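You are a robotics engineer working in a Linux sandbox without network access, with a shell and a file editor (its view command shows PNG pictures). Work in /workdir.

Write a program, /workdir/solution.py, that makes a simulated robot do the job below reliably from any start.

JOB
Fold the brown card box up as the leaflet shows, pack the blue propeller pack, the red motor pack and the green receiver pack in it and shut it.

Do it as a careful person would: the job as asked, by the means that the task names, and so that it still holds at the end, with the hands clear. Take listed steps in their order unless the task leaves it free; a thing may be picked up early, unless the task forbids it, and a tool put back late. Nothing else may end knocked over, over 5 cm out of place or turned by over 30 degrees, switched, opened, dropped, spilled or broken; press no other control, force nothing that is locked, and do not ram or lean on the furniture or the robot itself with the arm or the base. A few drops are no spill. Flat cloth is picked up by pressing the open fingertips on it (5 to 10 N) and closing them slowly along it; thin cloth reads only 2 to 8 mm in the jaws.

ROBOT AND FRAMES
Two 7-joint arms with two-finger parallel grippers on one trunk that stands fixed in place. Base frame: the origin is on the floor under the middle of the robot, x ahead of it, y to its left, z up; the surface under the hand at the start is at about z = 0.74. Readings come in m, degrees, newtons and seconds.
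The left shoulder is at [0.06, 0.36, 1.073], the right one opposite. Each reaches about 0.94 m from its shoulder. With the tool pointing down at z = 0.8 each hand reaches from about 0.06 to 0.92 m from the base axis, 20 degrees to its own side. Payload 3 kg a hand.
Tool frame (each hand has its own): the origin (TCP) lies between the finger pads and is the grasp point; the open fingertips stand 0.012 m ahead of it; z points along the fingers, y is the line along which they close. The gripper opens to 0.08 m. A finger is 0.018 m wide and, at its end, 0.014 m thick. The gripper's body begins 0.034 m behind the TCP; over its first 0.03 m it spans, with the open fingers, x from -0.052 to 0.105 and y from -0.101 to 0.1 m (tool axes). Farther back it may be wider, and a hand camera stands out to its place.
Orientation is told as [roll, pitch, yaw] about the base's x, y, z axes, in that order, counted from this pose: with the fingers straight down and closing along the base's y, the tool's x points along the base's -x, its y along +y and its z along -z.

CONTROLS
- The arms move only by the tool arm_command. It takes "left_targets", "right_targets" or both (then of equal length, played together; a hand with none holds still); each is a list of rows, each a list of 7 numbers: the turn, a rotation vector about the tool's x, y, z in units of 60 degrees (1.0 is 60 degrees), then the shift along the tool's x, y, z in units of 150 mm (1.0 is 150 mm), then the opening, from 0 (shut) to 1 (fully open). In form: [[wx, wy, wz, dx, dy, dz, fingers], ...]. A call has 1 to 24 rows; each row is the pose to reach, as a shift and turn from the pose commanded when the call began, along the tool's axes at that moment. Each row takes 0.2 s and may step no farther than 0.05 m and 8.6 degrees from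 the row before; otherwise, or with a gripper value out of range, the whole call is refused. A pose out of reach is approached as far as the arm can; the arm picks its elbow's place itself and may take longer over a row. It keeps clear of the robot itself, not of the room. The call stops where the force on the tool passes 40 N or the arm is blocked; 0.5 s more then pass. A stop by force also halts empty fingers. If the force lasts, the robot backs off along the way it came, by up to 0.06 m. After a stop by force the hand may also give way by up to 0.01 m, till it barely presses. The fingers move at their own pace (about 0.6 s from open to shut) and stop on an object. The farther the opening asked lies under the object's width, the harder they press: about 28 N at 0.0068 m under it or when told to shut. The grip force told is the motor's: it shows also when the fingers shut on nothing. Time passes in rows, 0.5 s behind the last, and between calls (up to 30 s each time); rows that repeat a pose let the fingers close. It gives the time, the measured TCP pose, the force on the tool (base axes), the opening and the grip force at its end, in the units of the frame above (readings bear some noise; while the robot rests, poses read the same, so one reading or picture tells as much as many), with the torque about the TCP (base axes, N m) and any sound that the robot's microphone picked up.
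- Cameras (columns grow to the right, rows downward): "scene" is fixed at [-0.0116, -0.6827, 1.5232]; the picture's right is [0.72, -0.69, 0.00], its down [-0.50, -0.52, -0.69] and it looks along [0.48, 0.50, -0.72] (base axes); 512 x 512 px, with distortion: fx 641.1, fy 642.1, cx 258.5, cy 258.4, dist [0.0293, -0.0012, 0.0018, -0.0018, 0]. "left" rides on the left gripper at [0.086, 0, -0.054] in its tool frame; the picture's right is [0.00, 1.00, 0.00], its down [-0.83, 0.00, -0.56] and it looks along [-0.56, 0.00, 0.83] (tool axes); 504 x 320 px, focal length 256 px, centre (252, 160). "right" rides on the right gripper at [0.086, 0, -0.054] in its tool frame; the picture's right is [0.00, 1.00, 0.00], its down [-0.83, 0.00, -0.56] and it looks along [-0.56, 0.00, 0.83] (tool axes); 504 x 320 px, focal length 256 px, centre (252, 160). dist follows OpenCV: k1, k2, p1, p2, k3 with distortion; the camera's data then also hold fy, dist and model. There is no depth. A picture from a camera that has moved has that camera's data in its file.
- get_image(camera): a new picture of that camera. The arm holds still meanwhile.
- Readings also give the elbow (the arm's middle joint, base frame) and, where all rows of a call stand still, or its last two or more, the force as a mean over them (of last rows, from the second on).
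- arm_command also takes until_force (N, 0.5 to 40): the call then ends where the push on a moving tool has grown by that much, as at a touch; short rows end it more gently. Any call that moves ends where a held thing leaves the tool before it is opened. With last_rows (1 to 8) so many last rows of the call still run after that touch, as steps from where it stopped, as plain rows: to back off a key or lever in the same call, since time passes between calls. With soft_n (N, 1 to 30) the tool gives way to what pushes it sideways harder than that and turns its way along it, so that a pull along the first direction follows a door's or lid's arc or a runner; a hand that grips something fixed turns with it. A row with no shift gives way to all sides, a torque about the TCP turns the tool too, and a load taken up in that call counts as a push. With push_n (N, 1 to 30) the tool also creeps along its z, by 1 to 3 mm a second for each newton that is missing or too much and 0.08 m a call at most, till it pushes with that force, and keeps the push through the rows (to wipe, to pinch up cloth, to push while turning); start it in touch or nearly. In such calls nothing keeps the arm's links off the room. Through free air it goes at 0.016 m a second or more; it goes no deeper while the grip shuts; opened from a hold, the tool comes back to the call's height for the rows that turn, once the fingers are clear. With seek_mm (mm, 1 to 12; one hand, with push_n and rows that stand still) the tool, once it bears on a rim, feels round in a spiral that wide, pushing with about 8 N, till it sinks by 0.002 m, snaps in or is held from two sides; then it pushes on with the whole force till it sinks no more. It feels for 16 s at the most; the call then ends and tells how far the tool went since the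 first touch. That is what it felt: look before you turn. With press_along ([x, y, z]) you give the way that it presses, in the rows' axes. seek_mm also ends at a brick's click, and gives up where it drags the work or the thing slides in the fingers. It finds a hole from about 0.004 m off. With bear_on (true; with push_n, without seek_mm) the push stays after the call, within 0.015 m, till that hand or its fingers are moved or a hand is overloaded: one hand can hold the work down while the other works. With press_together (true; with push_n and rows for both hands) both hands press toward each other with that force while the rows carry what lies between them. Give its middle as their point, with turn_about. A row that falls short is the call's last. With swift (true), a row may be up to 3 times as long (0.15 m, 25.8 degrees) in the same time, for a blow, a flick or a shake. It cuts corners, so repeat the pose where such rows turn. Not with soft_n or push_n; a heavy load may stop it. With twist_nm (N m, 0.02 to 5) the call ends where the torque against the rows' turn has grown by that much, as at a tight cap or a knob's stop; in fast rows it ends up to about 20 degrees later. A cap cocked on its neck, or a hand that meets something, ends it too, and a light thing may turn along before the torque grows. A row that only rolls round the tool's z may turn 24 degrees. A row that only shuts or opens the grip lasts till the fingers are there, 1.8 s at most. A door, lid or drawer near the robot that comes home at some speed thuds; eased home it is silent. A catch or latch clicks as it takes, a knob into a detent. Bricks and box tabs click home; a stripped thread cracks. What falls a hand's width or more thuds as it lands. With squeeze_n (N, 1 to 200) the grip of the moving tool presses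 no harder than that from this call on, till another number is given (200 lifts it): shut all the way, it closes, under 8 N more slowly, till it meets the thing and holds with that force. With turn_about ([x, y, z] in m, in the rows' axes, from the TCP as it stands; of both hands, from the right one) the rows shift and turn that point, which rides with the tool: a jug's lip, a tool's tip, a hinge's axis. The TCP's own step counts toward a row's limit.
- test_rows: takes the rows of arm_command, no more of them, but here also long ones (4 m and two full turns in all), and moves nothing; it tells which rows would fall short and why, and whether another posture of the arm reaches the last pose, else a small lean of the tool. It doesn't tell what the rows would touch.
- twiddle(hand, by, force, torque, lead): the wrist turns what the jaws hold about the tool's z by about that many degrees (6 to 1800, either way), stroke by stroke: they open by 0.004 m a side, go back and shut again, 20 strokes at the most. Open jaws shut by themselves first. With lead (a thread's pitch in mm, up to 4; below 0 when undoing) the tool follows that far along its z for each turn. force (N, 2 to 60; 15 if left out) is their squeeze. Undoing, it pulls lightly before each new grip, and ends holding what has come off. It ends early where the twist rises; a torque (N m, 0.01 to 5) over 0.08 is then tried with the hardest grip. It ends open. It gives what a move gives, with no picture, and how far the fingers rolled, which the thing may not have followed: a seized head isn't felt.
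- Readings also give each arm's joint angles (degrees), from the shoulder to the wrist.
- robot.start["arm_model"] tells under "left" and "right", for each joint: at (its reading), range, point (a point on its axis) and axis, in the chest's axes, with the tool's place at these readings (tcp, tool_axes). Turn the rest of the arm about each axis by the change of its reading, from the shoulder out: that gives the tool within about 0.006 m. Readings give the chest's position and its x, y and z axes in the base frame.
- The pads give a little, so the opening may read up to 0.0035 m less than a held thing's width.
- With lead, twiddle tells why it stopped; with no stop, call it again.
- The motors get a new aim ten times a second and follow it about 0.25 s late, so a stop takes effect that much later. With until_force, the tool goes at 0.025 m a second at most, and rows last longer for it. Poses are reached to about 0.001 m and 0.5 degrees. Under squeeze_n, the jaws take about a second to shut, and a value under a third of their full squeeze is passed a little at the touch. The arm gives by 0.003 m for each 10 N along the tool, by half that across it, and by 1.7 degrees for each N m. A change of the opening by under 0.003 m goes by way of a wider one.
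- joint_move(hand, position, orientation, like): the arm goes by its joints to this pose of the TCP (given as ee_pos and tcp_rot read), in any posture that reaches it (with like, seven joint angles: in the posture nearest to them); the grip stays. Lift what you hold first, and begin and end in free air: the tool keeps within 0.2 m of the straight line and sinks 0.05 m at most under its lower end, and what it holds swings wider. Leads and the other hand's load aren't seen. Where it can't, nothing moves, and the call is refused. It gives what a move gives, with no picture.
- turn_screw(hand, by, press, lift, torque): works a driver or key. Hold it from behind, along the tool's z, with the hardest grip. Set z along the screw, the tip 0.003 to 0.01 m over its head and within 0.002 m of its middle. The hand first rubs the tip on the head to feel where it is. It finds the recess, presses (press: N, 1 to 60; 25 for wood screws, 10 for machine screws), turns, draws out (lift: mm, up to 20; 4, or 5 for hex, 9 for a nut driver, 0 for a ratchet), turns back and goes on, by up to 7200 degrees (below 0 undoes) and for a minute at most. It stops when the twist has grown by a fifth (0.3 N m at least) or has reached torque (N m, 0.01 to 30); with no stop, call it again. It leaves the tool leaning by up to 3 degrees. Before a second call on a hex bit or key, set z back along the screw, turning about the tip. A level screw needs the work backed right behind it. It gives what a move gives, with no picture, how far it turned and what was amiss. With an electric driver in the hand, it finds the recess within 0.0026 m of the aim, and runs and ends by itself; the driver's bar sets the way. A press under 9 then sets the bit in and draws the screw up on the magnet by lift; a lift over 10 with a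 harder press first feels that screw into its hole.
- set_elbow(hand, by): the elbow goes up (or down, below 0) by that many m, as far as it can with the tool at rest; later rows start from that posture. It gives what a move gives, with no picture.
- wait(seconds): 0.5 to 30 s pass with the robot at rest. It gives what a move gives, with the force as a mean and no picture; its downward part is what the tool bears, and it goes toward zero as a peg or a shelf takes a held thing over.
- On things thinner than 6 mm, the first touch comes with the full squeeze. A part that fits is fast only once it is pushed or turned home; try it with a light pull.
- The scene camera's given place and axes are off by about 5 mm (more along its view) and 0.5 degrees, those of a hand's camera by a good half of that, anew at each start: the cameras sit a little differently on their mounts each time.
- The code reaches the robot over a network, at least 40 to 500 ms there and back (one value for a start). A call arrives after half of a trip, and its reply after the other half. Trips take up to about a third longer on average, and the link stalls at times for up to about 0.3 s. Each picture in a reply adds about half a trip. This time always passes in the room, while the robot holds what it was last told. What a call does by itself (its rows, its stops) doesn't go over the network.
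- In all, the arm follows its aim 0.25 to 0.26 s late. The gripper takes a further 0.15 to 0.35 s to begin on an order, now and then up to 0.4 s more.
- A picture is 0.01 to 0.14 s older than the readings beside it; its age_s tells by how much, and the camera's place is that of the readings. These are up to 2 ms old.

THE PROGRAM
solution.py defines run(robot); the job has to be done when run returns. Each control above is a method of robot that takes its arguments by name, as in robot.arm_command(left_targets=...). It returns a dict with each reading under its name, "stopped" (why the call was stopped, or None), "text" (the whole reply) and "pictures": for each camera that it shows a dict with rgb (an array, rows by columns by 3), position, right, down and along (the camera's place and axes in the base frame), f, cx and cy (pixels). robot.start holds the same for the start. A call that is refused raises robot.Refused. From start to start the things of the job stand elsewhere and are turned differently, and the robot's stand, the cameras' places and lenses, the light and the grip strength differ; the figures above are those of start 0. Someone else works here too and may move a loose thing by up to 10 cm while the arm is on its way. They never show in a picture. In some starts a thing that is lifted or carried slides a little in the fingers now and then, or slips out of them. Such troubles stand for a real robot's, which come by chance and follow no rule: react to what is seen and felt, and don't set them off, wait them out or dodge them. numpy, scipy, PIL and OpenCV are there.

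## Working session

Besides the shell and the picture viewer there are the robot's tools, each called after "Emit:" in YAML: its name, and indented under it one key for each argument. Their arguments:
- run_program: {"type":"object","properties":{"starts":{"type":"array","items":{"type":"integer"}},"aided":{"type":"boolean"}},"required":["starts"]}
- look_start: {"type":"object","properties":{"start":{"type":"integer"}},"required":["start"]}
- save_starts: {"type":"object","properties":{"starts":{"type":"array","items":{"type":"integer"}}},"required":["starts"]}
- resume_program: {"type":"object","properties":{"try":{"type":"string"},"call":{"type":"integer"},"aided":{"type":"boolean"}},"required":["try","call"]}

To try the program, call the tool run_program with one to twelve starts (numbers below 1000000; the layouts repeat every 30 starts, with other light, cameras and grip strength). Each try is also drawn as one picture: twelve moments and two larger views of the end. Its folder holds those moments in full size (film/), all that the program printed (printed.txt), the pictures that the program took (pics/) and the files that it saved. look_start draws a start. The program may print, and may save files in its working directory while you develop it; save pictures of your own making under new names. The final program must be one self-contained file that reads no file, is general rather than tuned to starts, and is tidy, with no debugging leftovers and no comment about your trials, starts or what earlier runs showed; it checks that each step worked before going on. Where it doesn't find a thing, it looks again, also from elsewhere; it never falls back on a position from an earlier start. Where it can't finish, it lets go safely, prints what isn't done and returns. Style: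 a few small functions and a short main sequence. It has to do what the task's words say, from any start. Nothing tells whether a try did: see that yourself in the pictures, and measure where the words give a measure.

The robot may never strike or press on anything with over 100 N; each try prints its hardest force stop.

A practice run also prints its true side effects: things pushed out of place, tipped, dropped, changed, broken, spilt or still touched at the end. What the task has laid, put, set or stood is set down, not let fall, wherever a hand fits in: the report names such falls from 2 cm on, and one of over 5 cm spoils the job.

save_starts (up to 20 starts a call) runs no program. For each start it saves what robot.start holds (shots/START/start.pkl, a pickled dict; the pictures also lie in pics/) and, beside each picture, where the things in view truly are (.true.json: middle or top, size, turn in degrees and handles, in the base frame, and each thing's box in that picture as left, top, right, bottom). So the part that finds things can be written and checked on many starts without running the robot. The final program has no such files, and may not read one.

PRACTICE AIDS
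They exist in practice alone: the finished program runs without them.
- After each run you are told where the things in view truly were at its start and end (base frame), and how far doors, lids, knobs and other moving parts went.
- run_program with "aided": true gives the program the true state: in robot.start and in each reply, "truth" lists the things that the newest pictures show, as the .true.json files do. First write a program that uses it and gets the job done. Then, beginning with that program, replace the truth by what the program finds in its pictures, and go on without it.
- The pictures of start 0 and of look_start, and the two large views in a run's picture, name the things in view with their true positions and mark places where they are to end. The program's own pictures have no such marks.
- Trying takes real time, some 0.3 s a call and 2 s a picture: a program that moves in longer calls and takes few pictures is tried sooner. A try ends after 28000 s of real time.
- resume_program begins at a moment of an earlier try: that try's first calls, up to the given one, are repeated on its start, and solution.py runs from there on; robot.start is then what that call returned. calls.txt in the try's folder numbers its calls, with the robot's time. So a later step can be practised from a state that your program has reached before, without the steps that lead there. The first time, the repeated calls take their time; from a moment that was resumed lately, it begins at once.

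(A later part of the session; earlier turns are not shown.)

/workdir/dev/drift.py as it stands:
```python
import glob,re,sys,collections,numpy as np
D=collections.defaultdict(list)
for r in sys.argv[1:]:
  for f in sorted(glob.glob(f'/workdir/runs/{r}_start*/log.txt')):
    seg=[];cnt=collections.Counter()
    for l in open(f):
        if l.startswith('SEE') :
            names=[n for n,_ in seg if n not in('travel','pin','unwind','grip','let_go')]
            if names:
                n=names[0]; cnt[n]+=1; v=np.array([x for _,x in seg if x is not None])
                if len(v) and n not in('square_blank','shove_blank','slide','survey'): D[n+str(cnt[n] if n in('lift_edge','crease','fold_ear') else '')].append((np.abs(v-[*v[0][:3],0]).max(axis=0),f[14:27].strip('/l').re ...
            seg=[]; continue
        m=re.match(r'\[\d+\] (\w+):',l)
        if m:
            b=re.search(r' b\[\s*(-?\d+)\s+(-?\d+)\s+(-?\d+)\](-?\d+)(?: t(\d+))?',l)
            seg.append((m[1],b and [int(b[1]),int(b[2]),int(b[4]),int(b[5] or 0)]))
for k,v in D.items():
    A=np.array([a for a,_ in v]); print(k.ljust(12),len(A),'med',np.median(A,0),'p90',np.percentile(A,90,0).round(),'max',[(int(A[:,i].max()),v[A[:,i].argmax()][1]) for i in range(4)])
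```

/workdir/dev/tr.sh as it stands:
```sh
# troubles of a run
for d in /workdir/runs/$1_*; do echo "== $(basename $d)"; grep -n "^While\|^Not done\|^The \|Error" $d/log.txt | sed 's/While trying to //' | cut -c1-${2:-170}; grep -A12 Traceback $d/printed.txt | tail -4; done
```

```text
truly, at the start (base frame, m): brown card box middle [0.471, -0.251, 0.741], turned -178.0 degrees; blue propeller pack middle [0.338, 0.022, 0.749], turned -85.0 degrees; brown card box inside top [0.471, -0.252, 0.743], turned -178.0 degrees; red motor pack middle [0.464, -0.004, 0.75], turned 157.0 degrees; green receiver pack middle [0.601, -0.003, 0.748], turned -120.0 degrees; brown card box back wall middle [0.475, -0.363, 0.741], turned to -0.0 degrees (shut 90.0, open 0.0); box leaflet middle [0.699, -0.27, 0.873], turned -90.0 degrees; brown card box left side middle [0.569, -0.247, 0.741], turned to -0.0 degrees (shut 90.0, open 0.0); brown card box right side middle [0.374, -0.254, 0.741], turned to -0.0 degrees (shut 90.0, open 0.0); brown card box left back ear middle [0.572, -0.359, 0.741], turned to 0.0 degrees (shut 90.0, open 0.0); brown card box right back ear middle [0.378, -0.365, 0.741], turned to 0.0 degrees (shut 90.0, open 0.0); brown card box front wall middle [0.468, -0.138, 0.741], turned to -0.0 degrees (shut 90.0, open 0.0); brown card box left front ear middle [0.565, -0.135, 0.741], turned to -0.0 degrees (shut 90.0, open 0.0); brown card box wall top middle [0.467, -0.109, 0.741], turned to -0.0 degrees (shut 90.0, open 0.0); brown card box right front ear middle [0.371, -0.141, 0.741], turned to -0.0 degrees (shut 90.0, open 0.0); brown card box lid middle [0.478, -0.47, 0.741], turned to 0.0 degrees (shut 90.0, open 0.0)
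truly, at the end (base frame, m): brown card box middle [0.417, -0.064, 0.741], turned 179.0 degrees; brown card box wall top middle [0.418, 0.019, 0.793], turned to 84.4 degrees (shut 90.0, open 0.0); brown card box lid flap middle [0.418, 0.011, 0.772], turned to 87.7 degrees (shut 90.0, open 0.0); brown card box inner wall middle [0.418, 0.015, 0.768], turned to 94.8 degrees (shut 90.0, open 0.0); brown card box front wall middle [0.418, 0.023, 0.767], turned to 89.5 degrees (shut 90.0, open 0.0); brown card box lid middle [0.416, -0.071, 0.793], turned to 92.0 degrees (shut 90.0, open 0.0); brown card box left lid wing middle [0.484, -0.069, 0.773], turned to 87.8 degrees (shut 90.0, open 0.0); brown card box left side middle [0.488, -0.065, 0.767], turned to 89.2 degrees (shut 90.0, open 0.0); brown card box back wall middle [0.415, -0.152, 0.767], turned to 87.7 degrees (shut 90.0, open 0.0); brown card box right lid wing middle [0.349, -0.067, 0.773], turned to 89.1 degrees (shut 90.0, open 0.0); brown card box right side middle [0.345, -0.063, 0.767], turned to 89.2 degrees (shut 90.0, open 0.0); box leaflet middle [0.699, -0.27, 0.873], turned -90.0 degrees; label carton middle [0.733, -0.325, 1.249], turned -94.0 degrees; lamp strip carton middle [0.733, -0.417, 1.262], turned -87.0 degrees
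truly, parts that move: brown card box back wall turns from 90 (shut) to 0 (open) degrees: -0 at the start, -0.5 to 90.5 on the way, 87.7 at the end; brown card box left side turns from 90 (shut) to 0 (open) degrees: -0 at the start, -0 to 123.6 on the way, 89.2 at the end; brown card box right side turns from 90 (shut) to 0 (open) degrees: -0 at the start, -0 to 128.7 on the way, 89.2 at the end; brown card box left back ear turns from 90 (shut) to 0 (open) degrees: 0 at the start, 0 to 167.1 on the way, 89.9 at the end; brown card box right back ear turns from 90 (shut) to 0 (open) degrees: 0 at the start, 0 to 168.7 on the way, 89.9 at the end; brown card box front wall turns from 90 (shut) to 0 (open) degrees: -0 at the start, -0.4 to 90.5 on the way, 89.5 at the end; brown card box left front ear turns from 90 (shut) to 0 (open) degrees: -0 at the start, -0 to 166 on the way, 89.6 at the end; brown card box wall top turns from 90 (shut) to 0 (open) degrees: -0 at the start, -0.2 to 94.1 on the way, 84.4 at the end

start 72: the program ran to its end; ended at 956 s after 389 calls; force stops 2, the hardest at 40 N; side effects: none; picture: runs/114_start72/film.png
truly, at the start (base frame, m): brown card box middle [0.364, -0.151, 0.741], turned -167.0 degrees; blue propeller pack middle [0.595, 0.117, 0.749], turned -24.0 degrees; brown card box inside top [0.364, -0.153, 0.743], turned -167.0 degrees; red motor pack middle [0.38, 0.115, 0.75], turned 64.0 degrees; green receiver pack middle [0.476, 0.095, 0.748], turned -102.0 degrees; brown card box left back ear middle [0.483, -0.238, 0.741], turned to 0.0 degrees (shut 90.0, open 0.0); brown card box back wall middle [0.389, -0.261, 0.741], turned to -0.0 degrees (shut 90.0, open 0.0); box leaflet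 middle [0.649, -0.22, 0.873], turned -90.0 degrees; brown card box left side middle [0.458, -0.129, 0.741], turned to -0.0 degrees (shut 90.0, open 0.0); brown card box left lid wing middle [0.498, -0.349, 0.741], turned to 0.0 degrees (shut 90.0, open 0.0); brown card box lid middle [0.413, -0.365, 0.741], turned to 0.0 degrees (shut 90.0, open 0.0); brown card box right back ear middle [0.294, -0.282, 0.741], turned to 0.0 degrees (shut 90.0, open 0.0); brown card box right side middle [0.269, -0.173, 0.741], turned to -0.0 degrees (shut 90.0, open 0.0); brown card box right lid wing middle [0.329, -0.388, 0.741], turned to 0.0 degrees (shut 90.0, open 0.0); brown card box left front ear middle [0.433, -0.02, 0.741], turned to -0.0 degrees (shut 90.0, open 0.0); brown card box front wall middle [0.338, -0.042, 0.741], turned to -0.0 degrees (shut 90.0, open 0.0)
truly, at the end (base frame, m): brown card box middle [0.368, 0.031, 0.741], turned 180.0 degrees; brown card box wall top middle [0.369, 0.115, 0.793], turned to 89.0 degrees (shut 90.0, open 0.0); brown card box lid flap middle [0.369, 0.107, 0.773], turned to 87.6 degrees (shut 90.0, open 0.0); brown card box front wall middle [0.369, 0.118, 0.767], turned to 89.4 degrees (shut 90.0, open 0.0); brown card box lid middle [0.368, 0.024, 0.793], turned to 92.0 degrees (shut 90.0, open 0.0); brown card box left lid wing middle [0.435, 0.027, 0.773], turned to 90.0 degrees (shut 90.0, open 0.0); brown card box back wall middle [0.368, -0.056, 0.767], turned to 87.5 degrees (shut 90.0, open 0.0); brown card box left side middle [0.44, 0.031, 0.767], turned to 89.2 degrees (shut 90.0, open 0.0); brown card box right lid wing middle [0.302, 0.028, 0.773], turned to 90.5 degrees (shut 90.0, open 0.0); brown card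 box right side middle [0.297, 0.032, 0.767], turned to 89.2 degrees (shut 90.0, open 0.0); box leaflet middle [0.649, -0.22, 0.873], turned -90.0 degrees
truly, parts that move: brown card box left back ear turns from 90 (shut) to 0 (open) degrees: 0 at the start, 0 to 167.1 on the way, 89.5 at the end; brown card box back wall turns from 90 (shut) to 0 (open) degrees: -0 at the start, -0.5 to 90.5 on the way, 87.5 at the end; brown card box left side turns from 90 (shut) to 0 (open) degrees: -0 at the start, -0 to 125.5 on the way, 89.2 at the end; brown card box left lid wing turns from 90 (shut) to 0 (open) degrees: 0 at the start, 0 to 172 on the way, 90 at the end; brown card box lid turns from 90 (shut) to 0 (open) degrees: 0 at the start, -1.6 to 92 on the way, 92 at the end; brown card box right back ear turns from 90 (shut) to 0 (open) degrees: 0 at the start, 0 to 167.5 on the way, 89.5 at the end; brown card box right side turns from 90 (shut) to 0 (open) degrees: -0 at the start, -0.1 to 127.2 on the way, 89.2 at the end; brown card box right lid wing turns from 90 (shut) to 0 (open) degrees: 0 at the start, 0 to 172 on the way, 90.5 at the end

start 90: the program ran to its end; ended at 765 s after 337 calls; force stops 1, the hardest at 40 N; side effects: none; picture: runs/114_start90/film.png
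truly, at the start (base frame, m): brown card box middle [0.48, -0.162, 0.741], turned -178.0 degrees; blue propeller pack middle [0.34, 0.184, 0.749], turned -122.0 degrees; brown card box inside top [0.48, -0.164, 0.743], turned -178.0 degrees; red motor pack middle [0.422, 0.145, 0.75], turned 77.0 degrees; green receiver pack middle [0.606, 0.153, 0.748], turned 20.0 degrees; light switch middle [0.786, 0.21, 1.15], turned to 9.0 degrees (shut -9.0, open 9.0); brown card box front wall middle [0.476, -0.05, 0.741], turned to -0.0 degrees (shut 90.0, open 0.0); brown card box right side middle [0.383, -0.166, 0.741], turned to -0.0 degrees (shut 90.0, open 0.0); brown card box wall top middle [0.475, -0.021, 0.741], turned to -0.0 degrees (shut 90.0, open 0.0); box leaflet middle [0.699, -0.17, 0.873], turned -90.0 degrees; brown card box left side middle [0.577, -0.159, 0.741], turned to -0.0 degrees (shut 90.0, open 0.0); brown card box right front ear middle [0.379, -0.053, 0.741], turned to -0.0 degrees (shut 90.0, open 0.0); brown card box left front ear middle [0.573, -0.046, 0.741], turned to -0.0 degrees (shut 90.0, open 0.0); brown card box inner wall middle [0.473, 0.007, 0.741], turned to 0.0 degrees (shut 90.0, open 0.0); brown card box back wall middle [0.484, -0.274, 0.741], turned to -0.0 degrees (shut 90.0, open 0.0); door lever middle [0.822, 0.562, 1.021], turned to -0.0 degrees (shut 0.0, open 40.0)
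truly, at the end (base frame, m): brown card box middle [0.418, -0.06, 0.741], turned 179.0 degrees; brown card box wall top middle [0.42, 0.024, 0.793], turned to 90.2 degrees (shut 90.0, open 0.0); brown card box lid flap middle [0.419, 0.015, 0.774], turned to 87.9 degrees (shut 90.0, open 0.0); brown card box front wall middle [0.42, 0.027, 0.767], turned to 89.4 degrees (shut 90.0, open 0.0); brown card box inner wall middle [0.42, 0.02, 0.767], turned to 89.0 degrees (shut 90.0, open 0.0); brown card box lid middle [0.418, -0.067, 0.794], turned to 91.7 degrees (shut 90.0, open 0.0); brown card box left lid wing middle [0.486, -0.065, 0.774], turned to 87.8 degrees (shut 90.0, open 0.0); brown card box left side middle [0.49, -0.061, 0.767], turned to 89.2 degrees (shut 90.0, open 0.0); brown card box back wall middle [0.416, -0.147, 0.767], turned to 87.5 degrees (shut 90.0, open 0.0); brown card box right lid wing middle [0.35, -0.062, 0.774], turned to 87.8 degrees (shut 90.0, open 0.0); brown card box right side middle [0.346, -0.058, 0.767], turned to 89.2 degrees (shut 90.0, open 0.0); box leaflet middle [0.699, -0.17, 0.873], turned -90.0 degrees; bearing carton middle [0.733, 0.038, 1.243], turned -87.0 degrees; label carton middle [0.733, -0.225, 1.249], turned -94.0 degrees; skid carton middle [0.733, -0.053, 1.255], turned -92.0 degrees; lamp strip carton middle [0.733, -0.317, 1.262], turned -87.0 degrees
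truly, parts that move: light switch turns from -9 (shut) to 9 (open) degrees: 9 at the start, 9 to 9 on the way, 9 at the end; brown card box front wall turns from 90 (shut) to 0 (open) degrees: -0 at the start, -0.4 to 90.3 on the way, 89.4 at the end; brown card box right side turns from 90 (shut) to 0 (open) degrees: -0 at the start, -0.1 to 130 on the way, 89.2 at the end; brown card box wall top turns from 90 (shut) to 0 (open) degrees: -0 at the start, -0.1 to 97.2 on the way, 90.2 at the end; brown card box left side turns from 90 (shut) to 0 (open) degrees: -0 at the start, -0 to 123.6 on the way, 89.2 at the end; brown card box right front ear turns from 90 (shut) to 0 (open) degrees: -0 at the start, -0 to 166.4 on the way, 89.6 at the end; brown card box left front ear turns from 90 (shut) to 0 (open) degrees: -0 at the start, -0 to 167.3 on the way, 89.6 at the end; brown card box inner wall turns from 90 (shut) to 0 (open) degrees: 0 at the start, 0 to 109.3 on the way, 89 at the end

start 74: the program ran to its end; ended at 850 s after 378 calls; force stops 0; side effects: none; picture: runs/114_start74/film.png
truly, at the start (base frame, m): brown card box middle [0.474, -0.212, 0.741], turned 176.0 degrees; blue propeller pack middle [0.404, 0.101, 0.749], turned -74.0 degrees; brown card box inside top [0.474, -0.214, 0.743], turned 176.0 degrees; red motor pack middle [0.505, 0.095, 0.75], turned 60.0 degrees; green receiver pack middle [0.622, 0.109, 0.748], turned -169.0 degrees; brown card box left back ear middle [0.563, -0.33, 0.741], turned to 0.0 degrees (shut 90.0, open 0.0); brown card box left lid wing middle [0.545, -0.44, 0.741], turned to 0.0 degrees (shut 90.0, open 0.0); brown card box back wall middle [0.466, -0.324, 0.741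], turned to -0.0 degrees (shut 90.0, open 0.0); brown card box lid middle [0.458, -0.431, 0.741], turned to 0.0 degrees (shut 90.0, open 0.0); brown card box left side middle [0.571, -0.219, 0.741], turned to -0.0 degrees (shut 90.0, open 0.0); box leaflet middle [0.749, -0.22, 0.873], turned -90.0 degrees; brown card box inner wall middle [0.487, -0.043, 0.741], turned to 0.0 degrees (shut 90.0, open 0.0); brown card box right back ear middle [0.369, -0.316, 0.741], turned to 0.0 degrees (shut 90.0, open 0.0); brown card box right lid wing middle [0.371, -0.428, 0.741], turned to 0.0 degrees (shut 90.0, open 0.0); connector carton middle [0.783, -0.457, 1.24], turned -92.0 degrees; bearing carton middle [0.783, -0.012, 1.243], turned -87.0 degrees
truly, at the end (base frame, m): brown card box middle [0.47, -0.042, 0.741], turned 178.0 degrees; brown card box wall top middle [0.474, 0.042, 0.793], turned to 82.9 degrees (shut 90.0, open 0.0); brown card box lid flap middle [0.473, 0.033, 0.773], turned to 87.8 degrees (shut 90.0, open 0.0); brown card box inner wall middle [0.474, 0.038, 0.768], turned to 96.2 degrees (shut 90.0, open 0.0); brown card box front wall middle [0.474, 0.045, 0.767], turned to 89.5 degrees (shut 90.0, open 0.0); brown card box lid middle [0.47, -0.049, 0.793], turned to 91.8 degrees (shut 90.0, open 0.0); brown card box left lid wing middle [0.538, -0.048, 0.774], turned to 87.8 degrees (shut 90.0, open 0.0); brown card box left side middle [0.542, -0.045, 0.767], turned to 89.2 degrees (shut 90.0, open 0.0); brown card box back wall middle [0.467, -0.129, 0.767], turned to 87.5 degrees (shut 90.0, open 0.0); brown card box right lid wing middle [0.403, -0.043, 0.774], turned to 88.4 degrees (shut 90.0, open 0.0); brown card box right side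 middle [0.399, -0.039, 0.767], turned to 89.2 degrees (shut 90.0, open 0.0); box leaflet middle [0.749, -0.22, 0.873], turned -90.0 degrees; bearing carton middle [0.783, -0.012, 1.243], turned -87.0 degrees; lens carton middle [0.783, -0.191, 1.247], turned -89.0 degrees; label carton middle [0.783, -0.275, 1.249], turned -94.0 degrees; skid carton middle [0.783, -0.103, 1.255], turned -92.0 degrees
truly, parts that move: brown card box left back ear turns from 90 (shut) to 0 (open) degrees: 0 at the start, 0 to 168.5 on the way, 89.9 at the end; brown card box left lid wing turns from 90 (shut) to 0 (open) degrees: 0 at the start, 0 to 170 on the way, 87.8 at the end; brown card box back wall turns from 90 (shut) to 0 (open) degrees: -0 at the start, -0.8 to 90.5 on the way, 87.5 at the end; brown card box lid turns from 90 (shut) to 0 (open) degrees: 0 at the start, -1.4 to 91.8 on the way, 91.8 at the end; brown card box left side turns from 90 (shut) to 0 (open) degrees: -0 at the start, -0 to 126.7 on the way, 89.2 at the end; brown card box inner wall turns from 90 (shut) to 0 (open) degrees: 0 at the start, 0 to 105.9 on the way, 96.2 at the end; brown card box right back ear turns from 90 (shut) to 0 (open) degrees: 0 at the start, 0 to 165.7 on the way, 89.9 at the end; brown card box right lid wing turns from 90 (shut) to 0 (open) degrees: 0 at the start, 0 to 171.1 on the way, 88.4 at the end

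start 97: the program ran to its end; ended at 856 s after 386 calls; force stops 2, the hardest at 40 N; side effects: none; picture: runs/114_start97/film.png
truly, at the start (base frame, m): brown card box middle [0.358, -0.147, 0.741], turned -169.0 degrees; blue propeller pack middle [0.345, 0.102, 0.749], turned 32.0 degrees; brown card box inside top [0.358, -0.149, 0.743], turned -169.0 degrees; red motor pack middle [0.434, 0.057, 0.75], turned -14.0 degrees; green receiver pack middle [0.55, 0.115, 0.748], turned -161.0 degrees; brown card box back wall middle [0.38, -0.257, 0.741], turned to -0.0 degrees (shut 90.0, open 0.0); box leaflet middle [0.642, -0.233, 0.873], turned -90.0 degrees; label carton middle [0.683, -0.225, 1.249], turned -94.0 degrees; brown card box left back ear middle [0.475, -0.238, 0.741], turned to 0.0 degrees (shut 90.0, open 0.0); brown card box left front ear middle [0.431, -0.018, 0.741], turned to -0.0 degrees (shut 90.0, open 0.0); lamp strip carton middle [0.683, -0.317, 1.262], turned -87.0 degrees; brown card box lid middle [0.401, -0.362, 0.741], turned to 0.0 degrees (shut 90.0, open 0.0); brown card box left side middle [0.453, -0.128, 0.741], turned to -0.0 degrees (shut 90.0, open 0.0); brown card box left lid wing middle [0.487, -0.348, 0.741], turned to 0.0 degrees (shut 90.0, open 0.0); brown card box right back ear middle [0.285, -0.276, 0.741], turned to 0.0 degrees (shut 90.0, open 0.0); brown card box inner wall middle [0.325, 0.019, 0.741], turned to 0.0 degrees (shut 90.0, open 0.0)
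truly, at the end (base frame, m): brown card box middle [0.362, 0.033, 0.741], turned -180.0 degrees; brown card box wall top middle [0.362, 0.116, 0.793], turned to 89.4 degrees (shut 90.0, open 0.0); brown card box lid flap middle [0.362, 0.108, 0.775], turned to 88.0 degrees (shut 90.0, open 0.0); brown card box front wall middle [0.362, 0.12, 0.767], turned to 89.4 degrees (shut 90.0, open 0.0); brown card box lid middle [0.362, 0.025, 0.794], turned to 91.5 degrees (shut 90.0, open 0.0); brown card box left lid wing middle [0.43, 0.029, 0.774], turned to 88.4 degrees (shut 90.0, open 0.0); brown card box left side middle [0.434, 0.033, 0.767], turned to 89.1 degrees (shut 90.0, open 0.0); brown card box back wall middle [0.363, -0.055, 0.767], turned to 87.4 degrees (shut 90.0, open 0.0); brown card box right lid wing middle [0.295, 0.029, 0.774], turned to 89.0 degrees (shut 90.0, open 0.0); brown card box right side middle [0.29, 0.032, 0.767], turned to 89.1 degrees (shut 90.0, open 0.0); box leaflet middle [0.642, -0.233, 0.873], turned -90.0 degrees; label carton middle [0.683, -0.225, 1.249], turned -94.0 degrees; lamp strip carton middle [0.683, -0.317, 1.262], turned -87.0 degrees
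truly, parts that move: brown card box back wall turns from 90 (shut) to 0 (open) degrees: -0 at the start, -1.1 to 90.5 on the way, 87.4 at the end; brown card box left back ear turns from 90 (shut) to 0 (open) degrees: 0 at the start, 0 to 167.1 on the way, 89.4 at the end; brown card box left front ear turns from 90 (shut) to 0 (open) degrees: -0 at the start, -0 to 166.6 on the way, 89.6 at the end; brown card box lid turns from 90 (shut) to 0 (open) degrees: 0 at the start, -1.5 to 91.5 on the way, 91.5 at the end; brown card box left side turns from 90 (shut) to 0 (open) degrees: -0 at the start, -0 to 126.3 on the way, 89.1 at the end; brown card box left lid wing turns from 90 (shut) to 0 (open) degrees: 0 at the start, 0 to 172 on the way, 88.4 at the end; brown card box right back ear turns from 90 (shut) to 0 (open) degrees: 0 at the start, 0 to 167.2 on the way, 89.4 at the end; brown card box inner wall turns from 90 (shut) to 0 (open) degrees: 0 at the start, 0 to 105.8 on the way, 89.8 at the end

start 69: the program ran to its end; ended at 799 s after 345 calls; force stops 0; side effects: none; picture: runs/114_start69/film.png
truly, at the start (base frame, m): brown card box middle [0.502, -0.188, 0.741], turned -177.0 degrees; blue propeller pack middle [0.666, 0.072, 0.749], turned 75.0 degrees; brown card box inside top [0.502, -0.19, 0.743], turned -177.0 degrees; red motor pack middle [0.398, 0.059, 0.75], turned 99.0 degrees; green receiver pack middle [0.561, 0.085, 0.748], turned -19.0 degrees; box leaflet middle [0.749, -0.27, 0.873], turned -90.0 degrees; brown card box left back ear middle [0.605, -0.294, 0.741], turned to 0.0 degrees (shut 90.0, open 0.0); brown card box back wall middle [0.508, -0.3, 0.741], turned to -0.0 degrees (shut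 90.0, open 0.0); brown card box left side middle [0.599, -0.183, 0.741], turned to -0.0 degrees (shut 90.0, open 0.0); brown card box left lid wing middle [0.601, -0.405, 0.741], turned to 0.0 degrees (shut 90.0, open 0.0); door lever middle [0.872, 0.461, 1.021], turned to -0.0 degrees (shut 0.0, open 40.0); brown card box lid middle [0.515, -0.407, 0.741], turned to 0.0 degrees (shut 90.0, open 0.0); brown card box inner wall middle [0.492, -0.019, 0.741], turned to 0.0 degrees (shut 90.0, open 0.0); brown card box right back ear middle [0.411, -0.305, 0.741], turned to 0.0 degrees (shut 90.0, open 0.0); brown card box left front ear middle [0.592, -0.07, 0.741], turned to -0.0 degrees (shut 90.0, open 0.0); brown card box right lid wing middle [0.428, -0.415, 0.741], turned to 0.0 degrees (shut 90.0, open 0.0)
truly, at the end (base frame, m): brown card box middle [0.468, -0.044, 0.741], turned 179.0 degrees; brown card box wall top middle [0.469, 0.039, 0.793], turned to 86.7 degrees (shut 90.0, open 0.0); brown card box lid flap middle [0.469, 0.031, 0.773], turned to 87.7 degrees (shut 90.0, open 0.0); brown card box front wall middle [0.469, 0.043, 0.767], turned to 89.4 degrees (shut 90.0, open 0.0); brown card box inner wall middle [0.469, 0.036, 0.768], turned to 92.4 degrees (shut 90.0, open 0.0); brown card box lid middle [0.468, -0.051, 0.793], turned to 91.9 degrees (shut 90.0, open 0.0); brown card box back wall middle [0.466, -0.132, 0.767], turned to 87.5 degrees (shut 90.0, open 0.0); brown card box left side middle [0.54, -0.045, 0.767], turned to 89.2 degrees (shut 90.0, open 0.0); brown card box right lid wing middle [0.4, -0.046, 0.773], turned to 88.6 degrees (shut 90.0, open 0.0); brown card box right side middle [0.396, -0.043, 0.767], turned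 to 89.2 degrees (shut 90.0, open 0.0); box leaflet middle [0.749, -0.27, 0.873], turned -90.0 degrees
truly, parts that move: brown card box left back ear turns from 90 (shut) to 0 (open) degrees: 0 at the start, 0 to 167.3 on the way, 89.5 at the end; brown card box back wall turns from 90 (shut) to 0 (open) degrees: -0 at the start, -0.9 to 90.5 on the way, 87.5 at the end; brown card box left side turns from 90 (shut) to 0 (open) degrees: -0 at the start, -0 to 127.7 on the way, 89.2 at the end; brown card box left lid wing turns from 90 (shut) to 0 (open) degrees: 0 at the start, 0 to 170.7 on the way, 88.5 at the end; door lever turns from 0 (shut) to 40 (open) degrees: -0 at the start, -0 to -0 on the way, -0 at the end; brown card box lid turns from 90 (shut) to 0 (open) degrees: 0 at the start, -1.6 to 91.9 on the way, 91.9 at the end; brown card box inner wall turns from 90 (shut) to 0 (open) degrees: 0 at the start, 0 to 110.8 on the way, 92.4 at the end; brown card box right back ear turns from 90 (shut) to 0 (open) degrees: 0 at the start, 0 to 167.7 on the way, 89.5 at the end
```

```bash
cd /workdir && cp -r src old/src_114 && bash dev/tr.sh 114 150 | grep -v "is folded, packed" | grep -B1 -v "^==" | grep -v "^--"; tail -qn1 runs/114_*/log.txt | sort | uniq -c; grep -l "leant on" runs/114_*/log.txt; python3 dev/drift.py 114 | grep "crease[34]\|pick\|lid\|back\|tuck" | cut -c1-150; grep -H "limit at" runs/114_*/log.txt | sed -E 's/runs\/114_start//; s/\/log.txt//; s/ [LRl].*stopped in (row [0-9]+ \([a-z]+)[^0-9]*([0-9]+ N).*/ \1 \2/'
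```

```text
== 114_start117
24:lay the blank straight: the blue propeller pack is not in the fingers
== 114_start72
174:lock the front wall: a move was stopped: stopped in row 4 (left hand): the held thing left the tool; the commanded pose is now the measured one
== 114_start74
157:draw the tray along: the red motor pack slipped out of the fingers
     12 The box is folded, packed and shut.
crease3      12 med [2. 0. 0. 0.] p90 [3. 1. 1. 1.] max [(3, '114_141'), (1, '114_117'), (1, '114_141'), (1, '114_112')]
crease4      12 med [1. 0. 0. 0.] p90 [2. 1. 0. 1.] max [(2, '114_122'), (1, '114_112'), (1, '114_74'), (1, '114_122')]
lift_lid     12 med [1. 1. 0. 0.] p90 [1. 1. 1. 1.] max [(1, '114_112'), (1, '114_141'), (1, '114_112'), (1, '114_141')]
raise_back   12 med [1. 1. 0. 1.] p90 [1. 1. 0. 2.] max [(2, '114_97'), (1, '114_112'), (0, '114_112'), (2, '114_69')]
pick         69 med [0. 0. 0. 0.] p90 [0. 0. 0. 0.] max [(2, '114_97'), (3, '114_79'), (1, '114_97'), (0, '114_112')]
swing_lid    12 med [ 1.  10.5  0.   0. ] p90 [ 2. 12.  1.  0.] max [(3, '114_96'), (16, '114_90'), (1, '114_117'), (1, '114_69')]
tuck_flap    12 med [1. 5. 0. 0.] p90 [1. 6. 1. 0.] max [(3, '114_74'), (6, '114_122'), (1, '114_117'), (0, '114_112')]
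122:[129] row 3 (left 40 N
63:[76] travel:215 row 2 (right 40 N
72:[186] roll_front:402 row 11 (right 40 N
72:[188] roll_front:402 row 4 (right 40 N
79:[153] roll_front:402 row 11 (right 40 N
90:[26] shove_blank:265 row 2 (right 40 N
97:[51] shove_blank:265 row 2 (right 40 N
97:[181] roll_front:402 row 11 (right 40 N
```

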